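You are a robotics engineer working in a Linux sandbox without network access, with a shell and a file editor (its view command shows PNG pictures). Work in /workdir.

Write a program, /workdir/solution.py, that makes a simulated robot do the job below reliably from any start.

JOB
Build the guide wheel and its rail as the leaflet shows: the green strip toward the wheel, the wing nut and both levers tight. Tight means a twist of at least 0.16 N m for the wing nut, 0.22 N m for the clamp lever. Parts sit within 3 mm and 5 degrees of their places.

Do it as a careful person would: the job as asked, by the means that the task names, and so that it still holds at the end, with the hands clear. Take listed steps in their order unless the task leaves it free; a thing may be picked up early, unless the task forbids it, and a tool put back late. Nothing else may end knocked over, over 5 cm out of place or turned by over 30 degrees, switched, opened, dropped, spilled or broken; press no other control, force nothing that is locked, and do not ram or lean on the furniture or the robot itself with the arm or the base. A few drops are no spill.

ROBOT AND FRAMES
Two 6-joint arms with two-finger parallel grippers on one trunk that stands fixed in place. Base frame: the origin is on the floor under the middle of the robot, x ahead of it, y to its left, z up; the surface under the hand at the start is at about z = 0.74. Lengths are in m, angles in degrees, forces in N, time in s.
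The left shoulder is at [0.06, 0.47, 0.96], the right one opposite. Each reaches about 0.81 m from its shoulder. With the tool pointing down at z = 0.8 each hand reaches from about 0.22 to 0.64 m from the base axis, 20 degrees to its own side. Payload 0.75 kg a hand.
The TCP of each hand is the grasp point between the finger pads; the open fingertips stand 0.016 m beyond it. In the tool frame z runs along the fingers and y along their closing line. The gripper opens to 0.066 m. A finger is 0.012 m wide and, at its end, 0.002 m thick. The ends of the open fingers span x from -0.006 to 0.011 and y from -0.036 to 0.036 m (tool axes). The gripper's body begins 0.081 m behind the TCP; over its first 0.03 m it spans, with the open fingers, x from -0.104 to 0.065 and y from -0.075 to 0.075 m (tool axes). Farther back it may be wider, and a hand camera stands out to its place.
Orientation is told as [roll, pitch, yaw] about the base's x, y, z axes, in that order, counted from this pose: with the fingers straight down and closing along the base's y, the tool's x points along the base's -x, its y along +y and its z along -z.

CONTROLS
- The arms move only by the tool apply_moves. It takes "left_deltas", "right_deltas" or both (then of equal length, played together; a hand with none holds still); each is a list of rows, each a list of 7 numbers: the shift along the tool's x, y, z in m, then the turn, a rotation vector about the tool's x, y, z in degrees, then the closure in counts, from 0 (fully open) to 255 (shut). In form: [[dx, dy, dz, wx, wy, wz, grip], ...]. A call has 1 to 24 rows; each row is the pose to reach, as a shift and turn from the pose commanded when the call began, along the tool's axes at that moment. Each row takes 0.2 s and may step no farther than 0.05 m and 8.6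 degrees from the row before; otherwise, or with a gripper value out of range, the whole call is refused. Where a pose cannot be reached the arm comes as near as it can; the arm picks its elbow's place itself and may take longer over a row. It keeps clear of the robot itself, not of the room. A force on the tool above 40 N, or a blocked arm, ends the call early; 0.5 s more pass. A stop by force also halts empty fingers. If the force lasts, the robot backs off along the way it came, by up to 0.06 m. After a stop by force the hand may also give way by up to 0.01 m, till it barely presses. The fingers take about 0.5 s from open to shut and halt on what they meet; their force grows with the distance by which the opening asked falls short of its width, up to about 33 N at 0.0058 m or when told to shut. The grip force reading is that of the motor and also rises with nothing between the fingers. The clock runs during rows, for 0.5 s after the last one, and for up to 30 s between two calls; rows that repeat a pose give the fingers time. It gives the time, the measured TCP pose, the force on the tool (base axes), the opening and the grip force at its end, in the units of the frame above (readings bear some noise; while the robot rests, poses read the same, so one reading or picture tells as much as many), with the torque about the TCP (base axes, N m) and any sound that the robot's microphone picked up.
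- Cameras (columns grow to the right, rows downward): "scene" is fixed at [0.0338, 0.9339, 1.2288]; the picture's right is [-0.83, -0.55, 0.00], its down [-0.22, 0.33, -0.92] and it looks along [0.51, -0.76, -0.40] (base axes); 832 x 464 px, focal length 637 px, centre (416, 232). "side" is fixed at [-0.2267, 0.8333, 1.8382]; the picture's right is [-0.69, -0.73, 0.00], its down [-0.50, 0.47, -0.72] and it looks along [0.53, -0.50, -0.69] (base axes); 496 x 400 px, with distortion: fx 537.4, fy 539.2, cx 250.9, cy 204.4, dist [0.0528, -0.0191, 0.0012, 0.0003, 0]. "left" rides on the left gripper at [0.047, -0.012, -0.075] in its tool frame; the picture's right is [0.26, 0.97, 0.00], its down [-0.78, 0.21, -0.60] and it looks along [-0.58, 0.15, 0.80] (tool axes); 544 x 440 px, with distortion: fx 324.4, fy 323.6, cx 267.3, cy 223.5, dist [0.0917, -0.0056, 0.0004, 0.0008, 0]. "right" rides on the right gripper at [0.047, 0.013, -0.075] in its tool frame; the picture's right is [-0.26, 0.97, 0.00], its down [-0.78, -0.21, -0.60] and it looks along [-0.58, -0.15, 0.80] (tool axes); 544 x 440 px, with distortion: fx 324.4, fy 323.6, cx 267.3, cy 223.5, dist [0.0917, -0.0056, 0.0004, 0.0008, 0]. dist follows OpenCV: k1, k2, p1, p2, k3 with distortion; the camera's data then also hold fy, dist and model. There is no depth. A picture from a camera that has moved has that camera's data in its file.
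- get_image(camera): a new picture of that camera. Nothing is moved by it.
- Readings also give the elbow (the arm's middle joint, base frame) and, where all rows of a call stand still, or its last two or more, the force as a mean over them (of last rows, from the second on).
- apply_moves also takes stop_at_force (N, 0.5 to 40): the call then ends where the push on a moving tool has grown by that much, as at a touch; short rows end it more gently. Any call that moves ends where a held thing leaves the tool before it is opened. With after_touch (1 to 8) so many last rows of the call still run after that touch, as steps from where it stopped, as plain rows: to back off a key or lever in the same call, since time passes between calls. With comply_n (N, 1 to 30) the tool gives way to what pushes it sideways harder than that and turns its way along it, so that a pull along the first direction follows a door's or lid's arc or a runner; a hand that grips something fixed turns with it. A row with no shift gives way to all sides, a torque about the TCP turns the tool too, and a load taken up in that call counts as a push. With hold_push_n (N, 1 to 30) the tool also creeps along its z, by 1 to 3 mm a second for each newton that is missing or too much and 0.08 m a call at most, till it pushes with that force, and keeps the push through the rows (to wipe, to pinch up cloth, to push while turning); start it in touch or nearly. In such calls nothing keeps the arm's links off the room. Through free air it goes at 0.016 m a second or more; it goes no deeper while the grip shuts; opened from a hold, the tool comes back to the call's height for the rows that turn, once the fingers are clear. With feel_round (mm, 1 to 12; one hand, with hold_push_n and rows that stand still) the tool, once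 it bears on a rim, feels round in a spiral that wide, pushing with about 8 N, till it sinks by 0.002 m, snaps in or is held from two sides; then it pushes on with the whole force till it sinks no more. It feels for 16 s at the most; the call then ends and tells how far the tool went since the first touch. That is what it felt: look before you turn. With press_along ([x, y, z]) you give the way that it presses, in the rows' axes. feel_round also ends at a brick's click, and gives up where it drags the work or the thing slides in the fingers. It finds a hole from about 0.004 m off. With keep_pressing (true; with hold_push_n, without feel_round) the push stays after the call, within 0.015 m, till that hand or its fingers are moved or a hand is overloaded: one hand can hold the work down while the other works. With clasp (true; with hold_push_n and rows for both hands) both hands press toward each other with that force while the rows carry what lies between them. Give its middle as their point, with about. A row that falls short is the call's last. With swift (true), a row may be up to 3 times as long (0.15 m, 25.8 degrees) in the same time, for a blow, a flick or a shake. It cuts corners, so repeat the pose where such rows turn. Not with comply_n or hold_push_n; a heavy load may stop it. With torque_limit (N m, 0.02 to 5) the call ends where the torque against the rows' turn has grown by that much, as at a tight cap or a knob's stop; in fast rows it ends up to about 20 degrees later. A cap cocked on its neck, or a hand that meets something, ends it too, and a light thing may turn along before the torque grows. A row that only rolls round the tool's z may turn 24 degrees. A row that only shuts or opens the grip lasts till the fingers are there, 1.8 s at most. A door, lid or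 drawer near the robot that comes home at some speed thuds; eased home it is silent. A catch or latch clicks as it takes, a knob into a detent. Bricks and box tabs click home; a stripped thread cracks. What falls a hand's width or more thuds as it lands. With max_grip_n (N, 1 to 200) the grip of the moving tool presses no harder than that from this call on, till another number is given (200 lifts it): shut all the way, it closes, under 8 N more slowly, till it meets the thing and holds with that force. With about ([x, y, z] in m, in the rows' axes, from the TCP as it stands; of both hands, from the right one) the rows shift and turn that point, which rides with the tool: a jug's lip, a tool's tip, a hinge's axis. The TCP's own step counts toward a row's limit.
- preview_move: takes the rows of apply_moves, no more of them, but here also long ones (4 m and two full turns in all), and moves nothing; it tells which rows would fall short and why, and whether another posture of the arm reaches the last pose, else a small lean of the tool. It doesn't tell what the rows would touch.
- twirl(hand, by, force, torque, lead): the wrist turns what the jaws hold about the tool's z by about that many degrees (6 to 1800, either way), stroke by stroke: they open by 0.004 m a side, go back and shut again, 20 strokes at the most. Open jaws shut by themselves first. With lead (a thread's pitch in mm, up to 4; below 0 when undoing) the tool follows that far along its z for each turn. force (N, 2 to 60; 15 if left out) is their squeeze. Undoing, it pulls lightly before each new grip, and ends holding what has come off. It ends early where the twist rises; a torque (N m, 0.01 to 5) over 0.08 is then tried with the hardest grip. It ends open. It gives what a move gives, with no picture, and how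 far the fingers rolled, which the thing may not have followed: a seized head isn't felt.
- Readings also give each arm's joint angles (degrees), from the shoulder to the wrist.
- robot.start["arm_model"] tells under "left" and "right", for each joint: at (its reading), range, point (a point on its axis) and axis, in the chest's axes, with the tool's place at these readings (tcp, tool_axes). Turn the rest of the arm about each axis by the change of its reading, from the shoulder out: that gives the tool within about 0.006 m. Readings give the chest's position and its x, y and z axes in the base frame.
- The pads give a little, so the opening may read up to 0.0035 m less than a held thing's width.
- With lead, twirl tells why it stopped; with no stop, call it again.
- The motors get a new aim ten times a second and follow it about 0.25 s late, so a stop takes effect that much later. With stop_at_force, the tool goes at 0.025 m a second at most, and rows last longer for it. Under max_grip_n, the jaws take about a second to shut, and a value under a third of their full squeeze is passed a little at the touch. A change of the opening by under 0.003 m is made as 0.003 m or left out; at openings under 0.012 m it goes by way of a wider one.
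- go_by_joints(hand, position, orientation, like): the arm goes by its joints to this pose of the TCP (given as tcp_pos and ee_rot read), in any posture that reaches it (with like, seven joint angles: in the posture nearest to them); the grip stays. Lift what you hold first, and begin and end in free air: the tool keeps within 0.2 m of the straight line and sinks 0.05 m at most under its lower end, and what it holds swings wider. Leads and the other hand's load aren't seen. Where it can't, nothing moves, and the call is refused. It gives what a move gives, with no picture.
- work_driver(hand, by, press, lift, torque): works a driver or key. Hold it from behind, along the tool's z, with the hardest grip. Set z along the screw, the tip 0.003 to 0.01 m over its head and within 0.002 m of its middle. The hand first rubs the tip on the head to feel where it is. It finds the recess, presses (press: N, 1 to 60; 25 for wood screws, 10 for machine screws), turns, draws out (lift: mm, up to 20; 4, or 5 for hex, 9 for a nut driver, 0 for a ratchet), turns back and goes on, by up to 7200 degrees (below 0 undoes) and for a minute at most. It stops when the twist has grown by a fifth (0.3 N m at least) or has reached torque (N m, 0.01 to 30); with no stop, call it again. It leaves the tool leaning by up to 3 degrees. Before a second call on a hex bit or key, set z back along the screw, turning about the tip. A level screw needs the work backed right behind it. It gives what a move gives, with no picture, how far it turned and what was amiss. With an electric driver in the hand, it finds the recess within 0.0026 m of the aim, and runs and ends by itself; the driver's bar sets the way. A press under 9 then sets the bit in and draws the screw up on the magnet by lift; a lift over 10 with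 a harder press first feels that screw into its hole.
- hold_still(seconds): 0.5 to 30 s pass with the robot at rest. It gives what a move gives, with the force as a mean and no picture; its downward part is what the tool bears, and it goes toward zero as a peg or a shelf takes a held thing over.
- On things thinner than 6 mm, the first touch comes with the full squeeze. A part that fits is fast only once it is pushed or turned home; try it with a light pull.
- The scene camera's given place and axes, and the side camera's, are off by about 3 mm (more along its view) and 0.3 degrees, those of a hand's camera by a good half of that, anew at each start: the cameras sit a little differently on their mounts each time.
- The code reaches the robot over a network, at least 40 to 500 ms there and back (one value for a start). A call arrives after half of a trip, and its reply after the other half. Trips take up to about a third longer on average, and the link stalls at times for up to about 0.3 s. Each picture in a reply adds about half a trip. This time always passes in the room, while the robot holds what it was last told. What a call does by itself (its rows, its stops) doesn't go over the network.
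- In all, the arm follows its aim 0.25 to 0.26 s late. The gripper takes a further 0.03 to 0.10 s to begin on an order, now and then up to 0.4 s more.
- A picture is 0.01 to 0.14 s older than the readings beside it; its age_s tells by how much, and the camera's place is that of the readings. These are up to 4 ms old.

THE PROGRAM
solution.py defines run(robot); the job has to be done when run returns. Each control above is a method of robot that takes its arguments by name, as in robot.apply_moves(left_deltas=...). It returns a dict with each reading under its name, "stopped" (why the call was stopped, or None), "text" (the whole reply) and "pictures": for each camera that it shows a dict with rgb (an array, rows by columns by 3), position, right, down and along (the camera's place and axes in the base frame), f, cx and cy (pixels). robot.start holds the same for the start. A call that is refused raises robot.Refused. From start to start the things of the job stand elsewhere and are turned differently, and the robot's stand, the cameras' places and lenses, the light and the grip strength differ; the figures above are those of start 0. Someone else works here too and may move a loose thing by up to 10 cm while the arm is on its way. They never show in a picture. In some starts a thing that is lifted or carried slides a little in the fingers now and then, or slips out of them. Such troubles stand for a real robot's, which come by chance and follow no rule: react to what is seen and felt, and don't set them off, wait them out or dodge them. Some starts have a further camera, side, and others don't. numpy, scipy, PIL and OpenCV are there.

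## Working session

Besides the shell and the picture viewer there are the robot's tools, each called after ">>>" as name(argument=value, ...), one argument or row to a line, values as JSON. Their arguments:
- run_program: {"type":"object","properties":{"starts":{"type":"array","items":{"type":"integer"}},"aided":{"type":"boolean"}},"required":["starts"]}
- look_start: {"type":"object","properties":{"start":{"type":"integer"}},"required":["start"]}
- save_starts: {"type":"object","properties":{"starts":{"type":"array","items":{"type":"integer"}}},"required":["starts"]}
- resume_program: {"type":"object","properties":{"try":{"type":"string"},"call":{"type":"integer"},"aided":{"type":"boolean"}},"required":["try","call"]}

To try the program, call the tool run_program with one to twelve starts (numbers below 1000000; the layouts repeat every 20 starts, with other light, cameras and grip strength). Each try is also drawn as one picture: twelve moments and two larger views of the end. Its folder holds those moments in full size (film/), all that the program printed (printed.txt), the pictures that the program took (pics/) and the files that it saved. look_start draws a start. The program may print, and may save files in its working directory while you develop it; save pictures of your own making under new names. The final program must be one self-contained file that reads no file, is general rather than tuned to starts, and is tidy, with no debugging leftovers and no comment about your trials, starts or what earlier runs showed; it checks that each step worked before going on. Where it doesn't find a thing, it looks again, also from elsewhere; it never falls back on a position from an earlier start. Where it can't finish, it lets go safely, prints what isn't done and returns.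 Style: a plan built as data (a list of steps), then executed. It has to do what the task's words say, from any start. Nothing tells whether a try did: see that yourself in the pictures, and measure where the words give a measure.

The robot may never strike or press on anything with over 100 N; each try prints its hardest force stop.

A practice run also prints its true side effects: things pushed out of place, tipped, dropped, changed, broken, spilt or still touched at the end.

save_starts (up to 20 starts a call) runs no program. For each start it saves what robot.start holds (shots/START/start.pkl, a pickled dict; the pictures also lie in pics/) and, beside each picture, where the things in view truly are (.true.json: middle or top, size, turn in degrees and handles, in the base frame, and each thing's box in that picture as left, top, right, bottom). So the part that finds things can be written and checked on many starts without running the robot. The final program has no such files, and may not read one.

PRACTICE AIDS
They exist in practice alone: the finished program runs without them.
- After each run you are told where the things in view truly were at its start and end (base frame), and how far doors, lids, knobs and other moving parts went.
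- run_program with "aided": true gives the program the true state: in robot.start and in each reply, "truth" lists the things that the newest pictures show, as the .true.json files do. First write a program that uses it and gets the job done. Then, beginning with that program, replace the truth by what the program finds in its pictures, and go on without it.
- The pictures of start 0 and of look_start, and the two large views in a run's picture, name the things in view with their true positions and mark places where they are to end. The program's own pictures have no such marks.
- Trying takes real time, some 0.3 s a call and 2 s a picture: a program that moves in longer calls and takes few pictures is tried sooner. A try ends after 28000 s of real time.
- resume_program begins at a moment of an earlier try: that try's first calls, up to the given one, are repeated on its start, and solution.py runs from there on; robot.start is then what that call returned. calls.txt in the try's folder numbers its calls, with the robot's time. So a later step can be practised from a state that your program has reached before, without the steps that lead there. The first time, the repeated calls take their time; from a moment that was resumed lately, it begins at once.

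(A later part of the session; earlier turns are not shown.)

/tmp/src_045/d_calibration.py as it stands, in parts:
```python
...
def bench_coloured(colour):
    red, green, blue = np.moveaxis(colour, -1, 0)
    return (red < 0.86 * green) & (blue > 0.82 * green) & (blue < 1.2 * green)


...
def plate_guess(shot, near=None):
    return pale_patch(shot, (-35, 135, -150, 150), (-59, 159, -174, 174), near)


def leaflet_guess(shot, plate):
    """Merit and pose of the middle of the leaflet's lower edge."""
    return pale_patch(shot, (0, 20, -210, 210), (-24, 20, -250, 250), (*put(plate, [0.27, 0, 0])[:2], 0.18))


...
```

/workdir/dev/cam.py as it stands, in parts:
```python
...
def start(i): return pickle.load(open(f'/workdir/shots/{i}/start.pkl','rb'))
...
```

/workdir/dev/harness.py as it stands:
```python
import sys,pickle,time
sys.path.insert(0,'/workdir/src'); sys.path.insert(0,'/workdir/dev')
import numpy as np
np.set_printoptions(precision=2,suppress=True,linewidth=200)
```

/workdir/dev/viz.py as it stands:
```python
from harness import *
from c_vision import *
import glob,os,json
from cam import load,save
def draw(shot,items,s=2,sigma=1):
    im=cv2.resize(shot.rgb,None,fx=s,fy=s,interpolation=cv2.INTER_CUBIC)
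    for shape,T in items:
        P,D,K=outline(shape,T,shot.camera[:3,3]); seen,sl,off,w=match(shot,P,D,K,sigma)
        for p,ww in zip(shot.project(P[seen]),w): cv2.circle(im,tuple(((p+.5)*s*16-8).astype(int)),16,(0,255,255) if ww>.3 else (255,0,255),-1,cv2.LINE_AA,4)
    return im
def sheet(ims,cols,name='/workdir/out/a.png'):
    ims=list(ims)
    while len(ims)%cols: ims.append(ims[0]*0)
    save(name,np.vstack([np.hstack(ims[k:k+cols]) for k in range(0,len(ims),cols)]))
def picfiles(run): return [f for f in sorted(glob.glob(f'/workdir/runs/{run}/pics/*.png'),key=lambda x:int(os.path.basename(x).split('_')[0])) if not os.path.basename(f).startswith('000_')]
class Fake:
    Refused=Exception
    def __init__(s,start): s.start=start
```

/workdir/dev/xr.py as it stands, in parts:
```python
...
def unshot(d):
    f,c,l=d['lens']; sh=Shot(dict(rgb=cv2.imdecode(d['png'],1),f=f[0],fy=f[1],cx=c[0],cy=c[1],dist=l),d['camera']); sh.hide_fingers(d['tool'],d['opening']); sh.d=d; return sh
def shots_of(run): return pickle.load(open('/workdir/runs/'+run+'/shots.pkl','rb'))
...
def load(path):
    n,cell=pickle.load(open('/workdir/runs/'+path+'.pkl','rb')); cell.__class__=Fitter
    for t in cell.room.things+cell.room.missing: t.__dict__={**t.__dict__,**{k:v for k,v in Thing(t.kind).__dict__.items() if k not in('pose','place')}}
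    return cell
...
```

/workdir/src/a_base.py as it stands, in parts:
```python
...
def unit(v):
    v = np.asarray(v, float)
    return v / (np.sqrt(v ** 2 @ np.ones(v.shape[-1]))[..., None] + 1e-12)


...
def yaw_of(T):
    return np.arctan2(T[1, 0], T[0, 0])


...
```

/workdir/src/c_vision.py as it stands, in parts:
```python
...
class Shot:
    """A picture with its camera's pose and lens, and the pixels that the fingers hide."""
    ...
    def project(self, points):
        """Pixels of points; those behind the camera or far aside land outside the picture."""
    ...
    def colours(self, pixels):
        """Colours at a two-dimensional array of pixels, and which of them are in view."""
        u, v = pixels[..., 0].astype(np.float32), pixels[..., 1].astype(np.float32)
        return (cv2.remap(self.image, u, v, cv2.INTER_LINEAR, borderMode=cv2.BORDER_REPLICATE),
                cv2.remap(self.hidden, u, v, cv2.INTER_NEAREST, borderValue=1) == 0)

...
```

```bash
cd /workdir; cat src/h_cell.py; ls runs/047_start43 runs/047_start43/pics | head -30; ls shots | head -50
```

```text
from g_planner import *  # DEV


# ---------------------------------------------------------------- moving about the bench

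PARK = np.array([0.3, 0.45, 1.0])
PASSING = 20 * MM
SWEEP = np.array([0.7, 0.7, 0.5, 0.2, 0.25, 0.1])
SHOULDER = np.eye(6)[1]
SHRUGS = sorted(itertools.product(np.array([0, 7, 15, 28]) * DEG, repeat=2), key=sum)
RISES = sorted(itertools.product(np.array([0, 25, 50, 90, 140]) * MM, repeat=2), key=sum)


def bearing(arm, point):
    return np.arctan2(*(point - arm.shoulder)[1::-1])


def low_ways(start, goal):
    """Closely spaced poses on ways from start to goal, turning either way round; the lowest ways come first."""
    for first, last in RISES:
        a, b = raised(start, first), raised(goal, last)
        twist = twist_to(a, b)
        for turn in [twist[:3], twist[:3] - 2 * np.pi * unit(twist[:3])][:1 + (abs(twist[2]) > np.pi / 2)]:
            way = swept(a, np.r_[turn, twist[3:]], steps_for(np.r_[turn, twist[3:]], 3 * MM, DEG))
            share = np.arange(1, len(way) + 1) / len(way)
            way[:, 2, 3] -= max(twist[5], 0) * (share - share ** 2)
            yield np.array([*between(start, a, 3 * MM), *way, *between(b, goal, 3 * MM)])


class Cell:
    """The robot at its bench: it moves the arms clear of things, and looks."""

    def __init__(self, robot):
        self.rig = Rig(robot)
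        self.arms = self.rig.arms
        scene = Shot(robot.start["pictures"]["scene"])
        plate = plate_guess(scene)[1]
        self.room = Room(plate, leaflet_guess(scene, plate)[1])
        self.calibration = Calibration(self.arms, plate)
        self.in_work = self.bound_for = None

    def nearest_arm(self, point):
        return min(self.arms.values(), key=lambda arm: np.linalg.norm(point - arm.shoulder))

    def look(self, arm):
        self.rig.call("hold_still", seconds=0.5)
        shot = Shot(self.rig.call("get_image", camera=arm.side)["pictures"][arm.side], arm.camera_at(arm.q)[0])
        shot.hide_fingers(arm.tool, arm.opening)
        return shot

    def leeway(self, arm, tools):
        """By how much the hand and its load clear things, beyond what is asked, on a way through tool poses."""
        points, margins = hand_skin(arm.side, arm.opening)
        if arm.thing:
            carried_points = put(arm.held, arm.thing.skin)
            points, margins = np.vstack([points, carried_points]), np.r_[margins, 0 * carried_points[:, 0]]
        solids = Solids(self.room.contents(arm.thing))
        gaps = np.array([self.room.clearance((points, margins), T, solids, PASSING) for T in tools])
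        gone = np.r_[0, np.cumsum(np.linalg.norm(np.diff(np.array(tools)[:, :3, 3], axis=0), axis=1))]
        asked = np.minimum(PASSING, np.minimum(gaps[0] + 0.2 * gone, gaps[-1] + 0.2 * (gone[-1] - gone)))
        return (gaps - asked).min() + 2 * MM

    def travel(self, arm, goal):
        """Goes to a tool pose by the joints, with the shoulder raised on the way as far as it takes."""
        def shortfall(way):
            return max(-self.leeway(arm, [arm.tool_at(q) for a, b in itertools.pairwise(way) for q in
                                          np.linspace(a, b, int(np.linalg.norm(SWEEP * (b - a)) / 0.02) + 2)]), 0)

        end = arm.joints_for(goal)
        ways = [(0, [arm.aim, arm.aim - first * SHOULDER, end - last * SHOULDER, end]) for first, last in SHRUGS]
        if (way := cheapest(ways, shortfall, 0.8 * PASSING)[1]) is None:
            raise Trouble(f"the {arm.side} arm has no free way")
        for a, b in itertools.pairwise(way):
            for q in np.linspace(a, b, int(np.ceil(np.abs(b - a).max() / (75 * DEG))) + 1)[1:]:
                arm.go(q)

    def carry(self, arm, goal):
        """Takes a held part to a tool pose slowly, level and low; by the joints only if there is no such way."""
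        start = arm.tool_at(arm.aim)
        bearable = max(follow(arm, [T], arm.load) for T in (start, goal)) + 3
        for way in low_ways(start, goal):
            if follow(arm, way, arm.load, 6 * DEG) < bearable and self.leeway(arm, [*way[::5], goal]) >= 0:
                return arm.glide(way)
        self.travel(arm, goal)

    def park(self, arm):
        place = pose(PARK * [1, arm.sign, 1], TOOL_DOWN)
        if np.abs(twist_to(arm.tool, place)[3:]).max() > 0.05:
            self.travel(arm, place)

    def call_up(self, arm, goal):
        """Sends one arm to a tool pose, with the other one out of its way."""
        for other in self.arms.values():
            if other is not arm:
                self.park(other)
        self.travel(arm, goal)
runs/047_start43:
calls.txt
film
film.png
log.txt
pics
pics.pkl
printed.txt
shots.pkl
solution.py

runs/047_start43/pics:
000_left.json
000_left.png
000_right.json
000_right.png
000_scene.json
000_scene.png
000_side.json
000_side.png
009_left.json
009_left.png
021_left.json
021_left.png
027_left.json
027_left.png
038_left.json
038_left.png
055_right.json
055_right.png
0
1
10
11
12
13
14
15
16
17
18
19
2
3
4
5
6
7
8
9
```

>>> save_starts(
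  starts=[43,45,48,53,41,44,46,49,52,56,58,59,60,61,62,63,64,65,66,67],
)

```text
shots/43: start.pkl, pics/000_scene.true.json, pics/000_right.true.json, pics/000_left.true.json, pics/000_side.true.json
shots/45: start.pkl, pics/000_scene.true.json, pics/000_right.true.json, pics/000_left.true.json, pics/000_side.true.json
shots/48: start.pkl, pics/000_scene.true.json, pics/000_right.true.json, pics/000_left.true.json, pics/000_side.true.json
shots/53: start.pkl, pics/000_scene.true.json, pics/000_right.true.json, pics/000_left.true.json, pics/000_side.true.json
shots/41: start.pkl, pics/000_scene.true.json, pics/000_right.true.json, pics/000_left.true.json, pics/000_side.true.json
shots/44: start.pkl, pics/000_scene.true.json, pics/000_right.true.json, pics/000_left.true.json, pics/000_side.true.json
shots/46: start.pkl, pics/000_scene.true.json, pics/000_right.true.json, pics/000_left.true.json, pics/000_side.true.json
shots/49: start.pkl, pics/000_scene.true.json, pics/000_right.true.json, pics/000_left.true.json, pics/000_side.true.json
shots/52: start.pkl, pics/000_scene.true.json, pics/000_right.true.json, pics/000_left.true.json, pics/000_side.true.json
shots/56: start.pkl, pics/000_scene.true.json, pics/000_right.true.json, pics/000_left.true.json, pics/000_side.true.json
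shots/58: start.pkl, pics/000_scene.true.json, pics/000_right.true.json, pics/000_left.true.json, pics/000_side.true.json
shots/59: start.pkl, pics/000_scene.true.json, pics/000_right.true.json, pics/000_left.true.json, pics/000_side.true.json
shots/60: start.pkl, pics/000_scene.true.json, pics/000_right.true.json, pics/000_left.true.json, pics/000_side.true.json
shots/61: start.pkl, pics/000_scene.true.json, pics/000_right.true.json, pics/000_left.true.json, pics/000_side.true.json
shots/62: start.pkl, pics/000_scene.true.json, pics/000_right.true.json, pics/000_left.true.json, pics/000_side.true.json
shots/63: start.pkl, pics/000_scene.true.json, pics/000_right.true.json, pics/000_left.true.json, pics/000_side.true.json
shots/64: start.pkl, pics/000_scene.true.json, pics/000_right.true.json, pics/000_left.true.json, pics/000_side.true.json
shots/65: start.pkl, pics/000_scene.true.json, pics/000_right.true.json, pics/000_left.true.json, pics/000_side.true.json
shots/66: start.pkl, pics/000_scene.true.json, pics/000_right.true.json, pics/000_left.true.json, pics/000_side.true.json
shots/67: start.pkl, pics/000_scene.true.json, pics/000_right.true.json, pics/000_left.true.json, pics/000_side.true.json
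```

View /workdir/runs/047_start43/pics/000_scene.png

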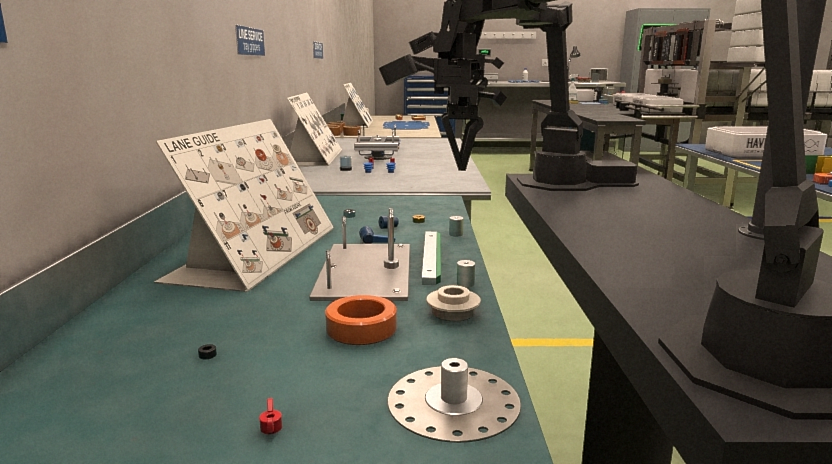

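>>> save_starts(
  starts=[68,69,70,71,72,73,74,75,76,77,78,79,80,81,82,83,84,85,86,87],
)

```text
shots/68: start.pkl, pics/000_scene.true.json, pics/000_right.true.json, pics/000_left.true.json, pics/000_side.true.json
shots/69: start.pkl, pics/000_scene.true.json, pics/000_right.true.json, pics/000_left.true.json, pics/000_side.true.json
shots/70: start.pkl, pics/000_scene.true.json, pics/000_right.true.json, pics/000_left.true.json, pics/000_side.true.json
shots/71: start.pkl, pics/000_scene.true.json, pics/000_right.true.json, pics/000_left.true.json, pics/000_side.true.json
shots/72: start.pkl, pics/000_scene.true.json, pics/000_right.true.json, pics/000_left.true.json, pics/000_side.true.json
shots/73: start.pkl, pics/000_scene.true.json, pics/000_right.true.json, pics/000_left.true.json, pics/000_side.true.json
shots/74: start.pkl, pics/000_scene.true.json, pics/000_right.true.json, pics/000_left.true.json, pics/000_side.true.json
shots/75: start.pkl, pics/000_scene.true.json, pics/000_right.true.json, pics/000_left.true.json, pics/000_side.true.json
shots/76: start.pkl, pics/000_scene.true.json, pics/000_right.true.json, pics/000_left.true.json, pics/000_side.true.json
shots/77: start.pkl, pics/000_scene.true.json, pics/000_right.true.json, pics/000_left.true.json, pics/000_side.true.json
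shots/78: start.pkl, pics/000_scene.true.json, pics/000_right.true.json, pics/000_left.true.json, pics/000_side.true.json
shots/79: start.pkl, pics/000_scene.true.json, pics/000_right.true.json, pics/000_left.true.json, pics/000_side.true.json
shots/80: start.pkl, pics/000_scene.true.json, pics/000_right.true.json, pics/000_left.true.json, pics/000_side.true.json
shots/81: start.pkl, pics/000_scene.true.json, pics/000_right.true.json, pics/000_left.true.json, pics/000_side.true.json
shots/82: start.pkl, pics/000_scene.true.json, pics/000_right.true.json, pics/000_left.true.json, pics/000_side.true.json
shots/83: start.pkl, pics/000_scene.true.json, pics/000_right.true.json, pics/000_left.true.json, pics/000_side.true.json
shots/84: start.pkl, pics/000_scene.true.json, pics/000_right.true.json, pics/000_left.true.json, pics/000_side.true.json
shots/85: start.pkl, pics/000_scene.true.json, pics/000_right.true.json, pics/000_left.true.json, pics/000_side.true.json
shots/86: start.pkl, pics/000_scene.true.json, pics/000_right.true.json, pics/000_left.true.json, pics/000_side.true.json
shots/87: start.pkl, pics/000_scene.true.json, pics/000_right.true.json, pics/000_left.true.json, pics/000_side.true.json
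```

>>> save_starts(
  starts=[88,89,90,91,92,93,94,95,96,97,98,99,100,101,102,103,104,105,106,107],
)

```text
shots/88: start.pkl, pics/000_scene.true.json, pics/000_right.true.json, pics/000_left.true.json, pics/000_side.true.json
shots/89: start.pkl, pics/000_scene.true.json, pics/000_right.true.json, pics/000_left.true.json, pics/000_side.true.json
shots/90: start.pkl, pics/000_scene.true.json, pics/000_right.true.json, pics/000_left.true.json, pics/000_side.true.json
shots/91: start.pkl, pics/000_scene.true.json, pics/000_right.true.json, pics/000_left.true.json, pics/000_side.true.json
shots/92: start.pkl, pics/000_scene.true.json, pics/000_right.true.json, pics/000_left.true.json, pics/000_side.true.json
shots/93: start.pkl, pics/000_scene.true.json, pics/000_right.true.json, pics/000_left.true.json, pics/000_side.true.json
shots/94: start.pkl, pics/000_scene.true.json, pics/000_right.true.json, pics/000_left.true.json, pics/000_side.true.json
shots/95: start.pkl, pics/000_scene.true.json, pics/000_right.true.json, pics/000_left.true.json, pics/000_side.true.json
shots/96: start.pkl, pics/000_scene.true.json, pics/000_right.true.json, pics/000_left.true.json, pics/000_side.true.json
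shots/97: start.pkl, pics/000_scene.true.json, pics/000_right.true.json, pics/000_left.true.json, pics/000_side.true.json
shots/98: start.pkl, pics/000_scene.true.json, pics/000_right.true.json, pics/000_left.true.json, pics/000_side.true.json
shots/99: start.pkl, pics/000_scene.true.json, pics/000_right.true.json, pics/000_left.true.json, pics/000_side.true.json
shots/100: start.pkl, pics/000_scene.true.json, pics/000_right.true.json, pics/000_left.true.json, pics/000_side.true.json
shots/101: start.pkl, pics/000_scene.true.json, pics/000_right.true.json, pics/000_left.true.json, pics/000_side.true.json
shots/102: start.pkl, pics/000_scene.true.json, pics/000_right.true.json, pics/000_left.true.json, pics/000_side.true.json
shots/103: start.pkl, pics/000_scene.true.json, pics/000_right.true.json, pics/000_left.true.json, pics/000_side.true.json
shots/104: start.pkl, pics/000_scene.true.json, pics/000_right.true.json, pics/000_left.true.json, pics/000_side.true.json
shots/105: start.pkl, pics/000_scene.true.json, pics/000_right.true.json, pics/000_left.true.json, pics/000_side.true.json
shots/106: start.pkl, pics/000_scene.true.json, pics/000_right.true.json, pics/000_left.true.json, pics/000_side.true.json
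shots/107: start.pkl, pics/000_scene.true.json, pics/000_right.true.json, pics/000_left.true.json, pics/000_side.true.json
```

```bash
cd /workdir/dev; cat xp.py | head -40; cat > pg.py <<'E'
from xr import *
import glob
def plate_truth(n):
    return layouts[n%20]
rows=[]
for d in sorted(glob.glob('/workdir/shots/*'),key=lambda d:int(d.split('/')[-1])):
    n=int(d.split('/')[-1]); st=pickle.load(open(d+'/start.pkl','rb')); sh=Shot(st['pictures']['scene'])
    m,T=plate_guess(sh); ml,L=leaflet_guess(sh,T)
    b=[]
    for c in ('scene','left','right'):
        im=st['pictures'][c]['rgb'].reshape(-1,3).astype(float); k=bench_coloured(im)
        md=np.median(im[k],0); b.append('%3.0f %.2f %.2f (%2.0f%%)'%(md[1],md[0]/md[1],md[2]/md[1],100*k.mean()))
    rows.append((n%20,n,'%.2f'%m,(T[:2,3]*1e3).round(),round(yaw_of(T)/DEG),'%.2f'%ml,(L[:2,3]*1e3).round(),round(yaw_of(L)/DEG),*b))
for r in sorted(rows,key=lambda r:r[:2]): print(*r)
E
python3 pg.py
```

```text
"experiment helpers"
from harness import *
from d_calibration import *
import json,os
def snap(arm):
    arm.rig.call('hold_still',seconds=0.5)
    p=arm.rig.call('get_image',camera=arm.side)['pictures'][arm.side]
    sh=Shot(p,arm.camera_at(arm.q)[0]); sh.hide_fingers(arm.tool,arm.opening); sh.picture=p; sh.tool=arm.tool; sh.q=arm.q.copy(); sh.side=arm.side; sh.opening=arm.opening
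    return sh
def bearing_of(arm,p): d=p[:2]-arm.shoulder[:2]; return np.arctan2(d[1],d[0])
def viewpoint(arm,target,az,lean,roll,dist,ray=(-.36,0,.93)):
    R=leaning(bearing_of(arm,target)+az*DEG,lean*DEG)@rz(roll*DEG)
    return pose(target-R@(arm.mount[:3,3]*[1,0,1]+dist*unit(ray)),R)
def goto(arm,T):
    arm.go(arm.joints_for(T,arm.q))
def park(arm): goto(arm,pose([.3,arm.sign*.45,1.0],TOOL_DOWN))
VIEWS=[(0,10,0,.38),(55,25,0,.34),(-55,25,0,.34),(0,30,70,.33),(0,30,-70,.33),(0,40,0,.34),(30,35,-30,.3),(-30,35,30,.3)]
def calibrate(rig):
    st=rig.robot.start; cal=Calibration(rig.arms,plate_guess(Shot(st['pictures']['scene']))[1]); o=[]
    for h,arm in rig.arms.items(): cal.check_fingers(arm,st['pictures'][h])
    park(rig.arms['right'])
    for h,arm in rig.arms.items():
        for v in VIEWS:
            T=viewpoint(arm,put(cal.plate,[.05,0,0]),*v); T=raised(T,max(0,.935-T[2,3]))
            for k in range(8):
                if arm.solutions(T): break
                T=moved(T,-.02*unit((T[:3,3]-arm.shoulder)*[1,1,0]))
            else: o.append('skip'); continue
            goto(arm,T); f=cal.check_plate(arm,snap(arm)); o.append('%.2f/%d'%(f.score,f.count))
        park(arm)
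    print(*o); print(cal.plate[:3,3]*1e3,yaw_of(cal.plate)/DEG)
    return cal
class Counting:
    def __init__(s,robot,n=0): s.__dict__.update(r=robot,n=n,start=robot.start,Refused=robot.Refused,last=None)
    def __getattr__(s,name):
        def f(**k):
            s.n+=1; r=getattr(s.r,name)(**k)
            if 'left_tcp_pos' in r: s.last=r
            return r
        return f
0 0 0.76 [532.  28.] 3 0.98 [812. -16.] 0 106 0.71 0.93 (30%) 111 0.82 0.87 (47%) 114 0.78 0.89 (39%)
0 60 0.79 [532.  36.] 3 0.98 [812.  -8.] 0 134 0.71 1.01 (26%) 134 0.72 1.01 (52%) 123 0.73 1.02 (43%)
0 80 0.78 [536.  36.] 3 0.98 [820.  -8.] 0 100 0.73 0.99 (26%) 113 0.70 1.03 (48%) 111 0.72 1.02 (26%)
0 100 0.94 [520.  52.] 0 0.95 [800.   4.] 0 123 0.70 1.08 (27%) 120 0.73 0.99 (40%) 129 0.74 0.99 (43%)
1 1 0.80 [528.   4.] 0 0.83 [804. -28.] -6 110 0.74 0.97 (21%) 117 0.74 0.93 (40%) 134 0.72 0.99 (41%)
1 41 0.88 [520.   0.] 0 0.84 [792. -36.] -6 113 0.70 0.99 (20%) 112 0.72 0.97 (42%) 108 0.71 0.95 (25%)
1 61 0.75 [528.  -8.] 3 0.83 [800. -40.] -6 109 0.76 0.94 (24%)  94 0.76 0.95 (37%) 105 0.77 0.93 (22%)
1 81 0.82 [532. -16.] 0 0.84 [812. -56.] -6 118 0.72 0.98 (27%) 125 0.73 0.98 (49%) 125 0.71 0.99 (42%)
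1 101 0.89 [528.   4.] 0 0.79 [804. -28.] -6  92 0.70 1.03 (26%)  97 0.68 1.01 (46%) 100 0.68 1.04 (29%)
2 2 0.82 [424.  32.] 0 0.87 [636.  -4.] 9 117 0.70 0.98 (30%) 119 0.71 0.98 (50%) 110 0.73 0.98 (38%)
2 62 0.73 [432.  36.] 0 0.90 [640.  -8.] 9  88 0.73 0.92 (26%) 104 0.76 0.91 (44%) 101 0.79 0.90 (30%)
2 82 0.58 [424.  44.] 0 0.75 [628.  16.] 9 110 0.71 1.00 (22%) 110 0.80 0.98 (41%) 113 0.76 1.01 (35%)
2 102 0.70 [428.  44.] 0 0.88 [636.   4.] 9 122 0.73 0.99 (30%) 125 0.72 1.02 (46%) 112 0.71 1.04 (40%)
3 3 0.77 [484. -60.] 0 0.85 [ 676. -140.] -12 103 0.67 1.05 (27%) 116 0.77 0.97 (44%) 103 0.72 0.97 (42%)
3 43 0.47 [716. -56.] -15 0.43 [964. -12.] 0 104 0.82 0.91 (18%)  91 0.79 0.91 (45%) 100 0.78 0.94 (38%)
3 63 0.77 [472. -44.] 0 0.88 [ 664. -128.] -15 140 0.70 1.02 (22%) 130 0.75 1.00 (49%) 145 0.74 1.01 (40%)
3 83 0.73 [484. -68.] 0 0.85 [ 680. -144.] -15 142 0.73 0.97 (23%) 138 0.71 1.01 (56%) 161 0.75 0.96 (40%)
3 103 0.75 [488. -52.] 0 0.84 [ 684. -144.] -15 117 0.70 0.97 (24%) 115 0.73 0.99 (41%)  98 0.74 0.96 (41%)
4 4 0.70 [ 420. -116.] 0 0.91 [ 660. -200.] 9 142 0.71 0.98 (27%) 142 0.71 0.99 (55%) 148 0.74 0.97 (36%)
4 44 0.80 [440. -96.] 0 0.90 [ 680. -168.] 6 135 0.69 1.00 (29%) 138 0.75 0.98 (51%) 122 0.72 0.99 (38%)
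4 64 0.64 [432. -92.] -3 0.88 [ 672. -176.] 6  98 0.74 0.94 (25%)  95 0.74 0.95 (47%) 107 0.77 0.95 (43%)
4 84 0.65 [432. -80.] -3 0.89 [ 668. -184.] 6 127 0.72 0.97 (27%) 132 0.77 0.94 (46%) 130 0.75 0.96 (37%)
4 104 0.76 [ 420. -100.] 0 0.90 [ 656. -172.] 6 126 0.73 0.97 (27%) 134 0.72 0.96 (48%) 109 0.76 0.96 (41%)
5 5 0.88 [480.   4.] 0 0.85 [748.   8.] -3 110 0.69 0.96 (28%) 152 0.70 0.99 (52%) 116 0.77 0.96 (50%)
5 45 0.76 [472.   0.] 0 0.78 [744.   8.] -3 126 0.71 0.99 (26%) 127 0.74 0.98 (41%) 112 0.74 1.00 (51%)
5 65 0.71 [476. -20.] 3 0.76 [748.  28.] -3 108 0.69 0.98 (24%) 130 0.72 0.97 (47%) 117 0.72 0.95 (41%)
5 85 0.81 [480.  -4.] 0 0.87 [756.  16.] -3 115 0.71 1.01 (33%) 129 0.71 1.02 (49%) 128 0.71 1.03 (51%)
5 105 0.75 [480. -16.] 3 0.83 [756.  28.] -3 115 0.72 1.01 (27%) 107 0.78 0.94 (39%) 122 0.75 0.97 (40%)
6 6 0.79 [420.  -4.] 0 0.90 [688. -80.] -3 144 0.74 0.99 (29%) 109 0.77 0.97 (42%) 151 0.75 1.01 (43%)
6 46 0.78 [436.  -8.] 0 0.87 [712. -84.] -3 113 0.72 0.93 (30%) 103 0.74 0.92 (45%) 115 0.73 0.96 (43%)
6 66 0.77 [432. -12.] 0 0.89 [708. -96.] 0 112 0.72 0.96 (28%)  95 0.75 0.95 (44%) 105 0.76 0.96 (46%)
6 86 0.87 [420.   4.] 0 0.89 [692. -68.] -3 101 0.74 0.94 (28%) 116 0.68 1.02 (51%)  98 0.72 1.00 (45%)
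6 106 0.88 [428. -12.] 0 0.88 [700. -88.] -3  97 0.68 0.99 (34%) 112 0.72 0.97 (49%) 114 0.73 0.94 (45%)
7 7 0.79 [440.  44.] 3 0.87 [704.  76.] 0 144 0.74 0.96 (32%) 121 0.75 0.96 (42%) 134 0.79 0.92 (38%)
7 67 0.92 [428.  52.] 0 0.93 [692.  84.] 0 106 0.71 1.02 (31%) 112 0.70 1.03 (55%) 115 0.70 1.03 (50%)
7 87 0.71 [420.  52.] 0 0.87 [688.  76.] 0 133 0.77 0.94 (23%) 126 0.76 0.96 (42%) 127 0.72 0.97 (44%)
7 107 0.77 [432.  44.] 0 0.97 [696.  56.] 0 110 0.69 0.97 (30%) 120 0.75 0.96 (44%) 145 0.72 0.97 (48%)
8 8 0.76 [ 520. -116.] -3 0.90 [764. -48.] -6 134 0.73 0.96 (18%) 134 0.76 0.96 (50%) 111 0.76 0.95 (40%)
8 48 0.51 [540. -80.] 3 0.93 [788. -20.] -6 152 0.80 0.89 (19%) 151 0.79 0.91 (45%) 146 0.73 0.94 (32%)
8 68 0.75 [ 532. -136.] -3 0.92 [776. -80.] -6 113 0.72 0.95 (18%) 113 0.74 0.96 (46%) 136 0.78 0.90 (39%)
8 88 0.74 [ 532. -112.] 3 0.95 [784. -32.] -6 104 0.77 0.97 (23%) 114 0.77 0.95 (43%) 114 0.76 0.93 (40%)
9 9 0.63 [428.   4.] -3 0.71 [704. -40.] 0  92 0.76 0.97 (11%)  94 0.76 0.97 (42%) 106 0.77 0.98 (38%)
9 49 0.65 [424.  -4.] -3 0.67 [700. -76.] -3 110 0.75 0.95 (23%) 111 0.75 0.94 (41%) 111 0.77 0.91 (42%)
9 69 0.71 [436.   4.] 3 0.74 [716. -24.] 0 102 0.74 0.94 (20%)  99 0.73 0.94 (46%)  89 0.75 0.91 (38%)
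9 89 0.71 [440. -20.] 3 0.74 [720. -68.] 0  89 0.71 1.02 (29%) 103 0.72 1.00 (44%) 102 0.72 1.03 (43%)
10 10 0.55 [480.  12.] 0 0.91 [728.  44.] -3  98 0.77 0.98 (17%) 116 0.75 0.96 (45%) 109 0.74 0.94 (45%)
10 70 0.69 [484.  -8.] 0 0.94 [748.  24.] -3  99 0.71 0.92 (27%) 113 0.75 0.95 (47%) 116 0.72 0.96 (39%)
10 90 0.72 [488.  -4.] 0 0.92 [752.  24.] -3 112 0.71 0.96 (28%) 116 0.74 0.93 (45%) 106 0.72 0.96 (38%)
11 11 0.72 [424. -76.] 3 0.89 [704. -96.] 0 105 0.71 0.96 (24%) 106 0.75 0.97 (48%) 123 0.73 0.96 (35%)
11 71 0.70 [432. -60.] 3 0.81 [712. -84.] 0 135 0.73 0.99 (28%) 148 0.73 0.99 (46%) 114 0.69 1.00 (40%)
11 91 0.72 [428. -60.] 0 0.86 [712. -64.] -3 116 0.72 0.97 (26%) 135 0.77 0.96 (46%) 110 0.75 0.97 (36%)
12 12 0.67 [424.  56.] 0 0.89 [680. 140.] -3 108 0.73 0.98 (19%) 100 0.70 1.01 (51%) 107 0.73 0.94 (47%)
12 52 0.65 [432.  60.] 3 0.86 [680. 136.] 0 129 0.74 0.98 (24%) 154 0.76 0.97 (40%) 139 0.76 0.96 (46%)
12 72 0.78 [428.  52.] 0 0.88 [684. 140.] -3 102 0.70 1.02 (22%) 135 0.72 1.03 (40%)  98 0.72 1.02 (49%)
12 92 0.74 [420.  36.] 3 0.87 [668. 116.] 0 110 0.75 0.91 (24%) 125 0.75 0.93 (45%) 112 0.75 0.91 (42%)
13 13 0.73 [436. -28.] 0 0.91 [700. -24.] 6 113 0.71 0.95 (26%) 119 0.73 0.95 (44%) 121 0.74 0.98 (43%)
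13 53 0.76 [428. -32.] 0 0.90 [688. -28.] 6 115 0.73 0.96 (25%) 107 0.77 0.92 (41%) 104 0.76 0.96 (44%)
13 73 0.83 [424.   0.] 0 0.92 [692.  12.] 6 111 0.69 0.97 (30%) 128 0.71 0.97 (43%) 116 0.71 1.00 (49%)
13 93 0.61 [432. -24.] 3 0.89 [692.   4.] 6 110 0.77 0.89 (11%) 117 0.75 0.92 (42%) 110 0.77 0.94 (41%)
14 14 0.81 [472.  96.] 3 0.89 [732. 128.] -3 114 0.72 0.97 (18%) 114 0.75 0.97 (40%) 116 0.77 0.98 (51%)
14 74 0.81 [484.  92.] 3 0.92 [752. 124.] -3 115 0.72 1.02 (26%) 130 0.76 0.98 (39%) 119 0.71 1.02 (45%)
14 94 0.83 [484.  92.] 3 0.93 [752. 120.] -3 107 0.69 1.00 (30%) 101 0.74 0.96 (40%) 120 0.78 0.93 (42%)
15 15 0.74 [468.  64.] 0 0.94 [716. 192.] -3 128 0.74 0.98 (22%) 121 0.76 0.98 (39%) 107 0.73 0.98 (52%)
15 75 0.73 [472.  48.] 0 0.97 [724. 172.] -3 118 0.76 0.92 (25%) 130 0.75 0.97 (42%) 123 0.77 0.97 (51%)
15 95 0.68 [464.  48.] 0 0.87 [716. 192.] -3 108 0.73 1.00 (17%) 116 0.76 1.00 (39%) 106 0.73 1.01 (46%)
16 16 0.88 [472. -52.] 0 0.88 [668.  24.] 0 122 0.65 1.00 (30%) 121 0.70 0.99 (43%) 125 0.71 1.02 (45%)
16 56 0.80 [480. -68.] -3 0.85 [672.   4.] 0 149 0.69 0.99 (28%) 141 0.74 0.96 (41%) 144 0.76 0.97 (32%)
16 76 0.69 [476. -68.] -3 0.85 [668.   4.] 0 109 0.72 1.00 (25%) 135 0.77 0.97 (37%) 131 0.78 0.96 (42%)
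16 96 0.74 [476. -64.] 0 0.89 [668.  28.] 0 146 0.75 0.98 (24%) 147 0.77 0.97 (44%) 153 0.77 0.99 (44%)
17 17 0.59 [484.  24.] 3 0.98 [764. 124.] 0 118 0.75 0.98 (17%) 123 0.74 0.99 (40%) 124 0.69 1.00 (48%)
17 77 0.76 [476.  52.] -3 0.98 [748. 120.] 0 104 0.74 0.95 (22%) 111 0.74 0.95 (40%) 134 0.72 0.98 (56%)
17 97 0.58 [480.  32.] 0 0.96 [752. 124.] 0  88 0.78 0.91 (15%) 118 0.76 0.92 (36%) 117 0.76 0.92 (55%)
18 18 0.74 [480. -12.] 3 0.81 [732.  76.] 3 126 0.72 1.02 (26%) 135 0.78 0.96 (42%) 140 0.77 0.97 (49%)
18 58 0.74 [480. -12.] 0 0.87 [736.  72.] 3 136 0.74 0.96 (27%) 139 0.76 0.98 (43%) 145 0.81 0.95 (42%)
18 78 0.79 [488. -20.] 0 0.87 [736.  32.] 3 106 0.71 0.95 (25%) 115 0.79 0.92 (44%) 122 0.75 0.95 (50%)
18 98 0.81 [472. -36.] 0 0.84 [720.  40.] 3 111 0.72 0.92 (23%) 131 0.78 0.92 (43%) 110 0.81 0.89 (43%)
19 19 0.63 [532. -52.] -3 0.88 [784. -56.] 9 116 0.72 0.98 (23%) 102 0.77 0.95 (40%) 131 0.75 1.01 (39%)
19 59 0.63 [528. -68.] -3 0.87 [776. -76.] 9 104 0.71 0.94 (19%)  94 0.71 0.93 (29%) 104 0.74 0.93 (36%)
19 79 0.66 [528. -40.] -3 0.91 [780. -52.] 9 111 0.68 1.06 (28%) 127 0.71 1.06 (43%) 139 0.70 1.15 (36%)
19 99 0.65 [528. -40.] 0 0.90 [784. -40.] 9 127 0.72 1.00 (27%) 139 0.75 0.96 (40%) 129 0.74 0.98 (39%)
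```

```bash
cd /workdir; cat dev/fs.py; grep -n "find \|STEP" runs/047_start48/log.txt | head -40; echo; grep -n "find sleeve\|STEP 1[23]" runs/047_start45/log.txt | head -40; echo; grep -n "lever" runs/047_start53/log.txt | grep -v PLAN | head -30 | cut -c1-200
```

```text
"find again in saved shots: fs.py RUN step n0 n1"
from xr import *
run,st,a,b=sys.argv[1:5]; c=load(f'{run}/{st}'); S=[d for d in shots_of(run) if int(a)<=d['n']<=int(b) and ('survey' in d['who'] or 'relocate' in d['who'])]
d=S[0]; c.room.things=[]; 
for k,T,p in d['things']: t=Thing(k,T); t.place=p or None; c.room.things.append(t)
have=[t.kind for t in c.room.things]; kit=list(KIT)
for k in have: kit.remove(k)
c.room.missing=[Thing(k) for k in kit]; t0=time.time(); shots=[unshot(d) for d in S]; print(len(S),kit,c.find(shots),'%.0fs'%(time.time()-t0)); print(*LOG,sep='\n')
ims=[]
for t in c.room.things[len(have):]:
    sh=max(shots,key=lambda s:s.colours(s.project(put(t.pose,t.skin))[None])[1].mean()**3*unit(s.camera[:3,3]-t.middle)[2]); im=draw(sh,[(t.shape,t.pose)],1); u,v=np.clip(sh.project(t.middle).astype(int),60,[480,380]); ims.append(cv2.resize(im[v-60:v+60,u-60:u+60],None,fx=3,fy=3))
if ims: cv2.imwrite('/workdir/out/a.png',np.hstack(ims)[...,::-1])
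1:STEP 0 calibrate the arms on the base plate cpu 2
78:STEP 1 find the parts cpu 6
148:   find tyre 0.56*0.90 [704. 263. 738.] yaw -0 tilt 0
149:   find disc 0.82*0.79 [517. 174. 739.] yaw 0 tilt 0
150:   find rail 0.79*0.88 [ 569. -339.  739.] yaw 174 tilt 0
151:   find rail 0.71*0.64 [ 597. -342.  739.] yaw 174 tilt 0
152:   find hub 0.83*0.79 [535. 403. 739.] yaw -0 tilt 0
153:   find lever 0.77*0.75 [ 583. -595.  756.] yaw 94 tilt 95
154:   find lever 0.62*0.74 [ 683. -288.  756.] yaw 114 tilt 96
155:   find lever 0.60*0.23 [ 624. -592.  756.] yaw -89 tilt 91
156:   find lever 0.62*0.74 [ 683. -288.  756.] yaw 114 tilt 96
157:   find lever 0.49*0.28 [ 720. -271.  756.] yaw -65 tilt 99
158:   find nut 0.76*0.74 [419. 314. 739.] yaw 1 tilt 0
159:   find bush 0.29*0.75 [ 374. -315.  739.] yaw -0 tilt 0
160:   find bush 0.46*0.07 [445. 577. 754.] yaw 13 tilt 92
161:   find bush 0.33*0.04 [517. 577. 754.] yaw 11 tilt 91
162:   find bush 0.29*0.04 [479. 578. 755.] yaw 12 tilt 91
163:   find sleeve 0.89*0.79 [ 410. -541.  739.] yaw -0 tilt 0
164:   find sleeve 0.86*0.71 [ 626. -436.  739.] yaw 0 tilt 0
165:   find sleeve 0.86*0.71 [ 626. -436.  739.] yaw 0 tilt 0
166:   find bearing 0.78*0.75 [ 371. -404.  738.] yaw -0 tilt 0
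167:   find spacer 0.78*0.67 [413.   7. 739.] yaw -0 tilt 0
250:STEP 2 put the bush on the axle cpu 33
325:   find tyre 0.56*0.87 [704. 263. 739.] yaw -0 tilt 0
326:   find disc 0.82*0.79 [517. 174. 739.] yaw 0 tilt 0
327:   find rail 0.79*0.88 [ 569. -339.  739.] yaw 174 tilt 0
328:   find rail 0.70*0.63 [ 598. -342.  739.] yaw 174 tilt 0
329:   find hub 0.82*0.80 [535. 403. 739.] yaw -1 tilt 0
330:   find lever 0.76*0.76 [ 583. -595.  756.] yaw 94 tilt 96
331:   find lever 0.62*0.71 [ 683. -288.  756.] yaw 114 tilt 96
332:   find lever 0.60*0.24 [ 624. -592.  756.] yaw -88 tilt 91
333:   find lever 0.62*0.71 [ 683. -288.  756.] yaw 114 tilt 96
334:   find lever 0.49*0.28 [ 720. -270.  756.] yaw -65 tilt 99
335:   find nut 0.76*0.73 [419. 314. 739.] yaw 1 tilt 0
336:   find bush 0.29*0.75 [ 375. -315.  739.] yaw -0 tilt 0
337:   find bush 0.46*0.07 [446. 578. 755.] yaw 12 tilt 90
338:   find bush 0.28*0.06 [488. 578. 755.] yaw 12 tilt 91
339:   find bush 0.27*0.08 [522. 581. 754.] yaw 10 tilt 92
340:   find sleeve 0.89*0.79 [ 410. -541.  739.] yaw -0 tilt 0
341:   find sleeve 0.85*0.71 [ 626. -435.  739.] yaw -0 tilt 0

151:   find sleeve 0.84*0.69 [ 440. -302.  739.] yaw -0 tilt 0
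152:   find sleeve 0.31*0.66 [ 699. -130.  740.] yaw -0 tilt 0
153:   find sleeve 0.26*0.27 [ 501. -467.  739.] yaw 0 tilt 0
154:   find sleeve 0.69*0.16 [ 483. -469.  756.] yaw 92 tilt 90
155:   find sleeve 0.33*0.13 [550. 417. 756.] yaw -3 tilt 85
156:   find sleeve 0.26*0.04 [857. 657. 756.] yaw 121 tilt 89
218:   find sleeve 0.35*0.68 [ 699. -130.  740.] yaw -0 tilt 0
219:   find sleeve 0.28*0.10 [ 856. -676.  756.] yaw 57 tilt 90
677:STEP 12 put a sleeve on the left stud cpu 74
757:STEP 13 put a sleeve on the right stud cpu 83
824:   find sleeve 0.32*0.64 [ 698. -130.  740.] yaw -0 tilt 0
825:   find sleeve 0.27*0.09 [ 854. -678.  756.] yaw 56 tilt 86
885:   find sleeve 0.34*0.66 [ 699. -129.  740.] yaw -0 tilt 0
886:   find sleeve 0.29*0.10 [ 856. -676.  756.] yaw 58 tilt 89
958:   find sleeve 0.34*0.62 [ 698. -130.  740.] yaw -0 tilt 0
959:   find sleeve 0.26*0.08 [ 858. -679.  756.] yaw 58 tilt 85
1019:   find sleeve 0.33*0.63 [ 698. -129.  740.] yaw -0 tilt 0
1020:   find sleeve 0.28*0.10 [ 857. -677.  756.] yaw 58 tilt 88
1093:   find sleeve 0.32*0.64 [ 698. -130.  740.] yaw -0 tilt 0
1153:   find sleeve 0.36*0.65 [ 698. -130.  740.] yaw -0 tilt 0
1154:   find sleeve 0.26*0.07 [ 856. -698.  756.] yaw 116 tilt 90
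1227:   find sleeve 0.30*0.63 [ 699. -130.  740.] yaw -0 tilt 0
1228:   find sleeve 0.27*0.07 [ 858. -675.  756.] yaw 59 tilt 90
1288:   find sleeve 0.36*0.67 [ 699. -129.  740.] yaw -0 tilt 0
1289:   find sleeve 0.28*0.07 [ 856. -676.  756.] yaw 58 tilt 90
1371:   find sleeve 0.30*0.66 [ 698. -130.  740.] yaw -0 tilt 0
1372:   find sleeve 0.26*0.08 [ 858. -678.  756.] yaw 54 tilt 89
1432:   find sleeve 0.35*0.66 [ 698. -130.  740.] yaw -0 tilt 0
1433:   find sleeve 0.29*0.07 [ 856. -676.  756.] yaw 59 tilt 89

115:   find lever 0.78*0.53 [364. -95. 757.] yaw -45 tilt 95
116:   find lever 0.71*0.54 [ 646. -234.  757.] yaw -75 tilt 95
117:   find lever 0.57*0.23 [ 335. -124.  757.] yaw 133 tilt 93
118:   find lever 0.71*0.54 [ 646. -234.  757.] yaw -75 tilt 95
119:   find lever 0.52*0.23 [ 606. -246.  757.] yaw 104 tilt 91
120:   find lever 0.40*0.04 [ 617. -219.  757.] yaw 54 tilt 99
121:   find lever 0.52*0.23 [ 607. -247.  757.] yaw -69 tilt 93
122:   find lever 0.52*0.28 [ 647. -234.  757.] yaw 102 tilt 96
123:   find lever 0.41*0.11 [ 616. -229.  757.] yaw -173 tilt 94
124:   find lever 0.61*0.07 [ 606. -244.  739.] yaw -86 tilt 0
125:   find lever 0.57*0.12 [ 635. -237.  739.] yaw -178 tilt 0
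126:   find lever 0.40*0.13 [ 631. -238.  739.] yaw -29 tilt 0
127:   find lever 0.61*0.15 [ 609. -246.  782.] yaw -76 tilt 175
128:   find lever 0.57*0.10 [ 636. -237.  782.] yaw -180 tilt 177
129:   find lever 0.40*0.12 [ 624. -239.  782.] yaw -8 tilt 179
590:   see 50 s96 lying lever 0.39/120 [-0.6 -0.1 -0.2] [-0.4 -0.4 -0.3] sd [0.26 0.2  0.56] at [364.1 -95.1 756.5] yaw -45
593:   see 51 s97 lying lever 0.23/179 [0.3 0.3 0.7] [-0.6 -0.4  0.1] sd [0.15 0.11 0.32] at [363.5 -95.4 756.6] yaw -45
594:TROUBLE n665 make way for the rail the lever is not where it was < check_lying:24 come_to:73 take:101 shift:138 lay_aside:152
602:   find lever 0.84*0.46 [365. -95. 757.] yaw -45 tilt 94
603:   find lever 0.59*0.16 [ 334. -123.  757.] yaw 130 tilt 92
604:   find lever 0.59*0.28 [364. -95. 757.] yaw 134 tilt 92
605:   find lever 0.59*0.17 [ 337. -125.  757.] yaw -39 tilt 95
606:   find lever 0.40*0.10 [ 336. -105.  757.] yaw -141 tilt 93
607:   find lever 0.60*0.12 [ 342. -117.  739.] yaw -59 tilt 0
608:   find lever 0.52*0.10 [ 352. -105.  739.] yaw -159 tilt 0
609:   find lever 0.48*0.08 [ 342. -116.  739.] yaw 23 tilt 0
610:   find lever 0.60*0.16 [ 341. -116.  782.] yaw -58 tilt 175
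611:   find lever 0.53*0.13 [ 355. -106.  782.] yaw -158 tilt 176
612:   find lever 0.49*0.16 [ 343. -114.  782.] yaw 21 tilt 179
618:   see 52 s103 lying lever 0.36/122 [ 0.4 -0.5  0. ] [-0.4 -0.2 -0.1] sd [0.28 0.19 0.59] at [364.1 -94.9 756.6] yaw -45
```

```bash
cd /workdir/dev; cat viz.py; cat > v1.py <<'E'
from xr import *
ims=[]
def best(run,p,n=2):
    S=[unshot(d) for d in shots_of(run)[:70] if 'survey' in d['who']][:44]
    def w(s):
        ray=s.camera[:3,3]-p; return s.colours(s.project(np.array(p)[None])[None])[1].mean()*unit(ray)[2]
    return sorted(S,key=w)[-n:]
for run,p in (('047_start48',[.374,-.315,.75]),('047_start45',[.699,-.13,.77])):
    ims+=[s.rgb for s in best(run,np.array(p))]
S=shots_of('047_start53'); ims+=[unshot(S[i]).rgb for i in (96,97)]
cv2.imwrite('/workdir/out/a.png',np.vstack([np.hstack(ims[0::2]),np.hstack(ims[1::2])])[...,::-1])
E
python3 v1.py
```

```text
from harness import *
from c_vision import *
import glob,os,json
from cam import load,save
def draw(shot,items,s=2,sigma=1):
    im=cv2.resize(shot.rgb,None,fx=s,fy=s,interpolation=cv2.INTER_CUBIC)
    for shape,T in items:
        P,D,K=outline(shape,T,shot.camera[:3,3]); seen,sl,off,w=match(shot,P,D,K,sigma)
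        for p,ww in zip(shot.project(P[seen]),w): cv2.circle(im,tuple(((p+.5)*s*16-8).astype(int)),16,(0,255,255) if ww>.3 else (255,0,255),-1,cv2.LINE_AA,4)
    return im
def sheet(ims,cols,name='/workdir/out/a.png'):
    ims=list(ims)
    while len(ims)%cols: ims.append(ims[0]*0)
    save(name,np.vstack([np.hstack(ims[k:k+cols]) for k in range(0,len(ims),cols)]))
def picfiles(run): return [f for f in sorted(glob.glob(f'/workdir/runs/{run}/pics/*.png'),key=lambda x:int(os.path.basename(x).split('_')[0])) if not os.path.basename(f).startswith('000_')]
class Fake:
    Refused=Exception
    def __init__(s,start): s.start=start
```

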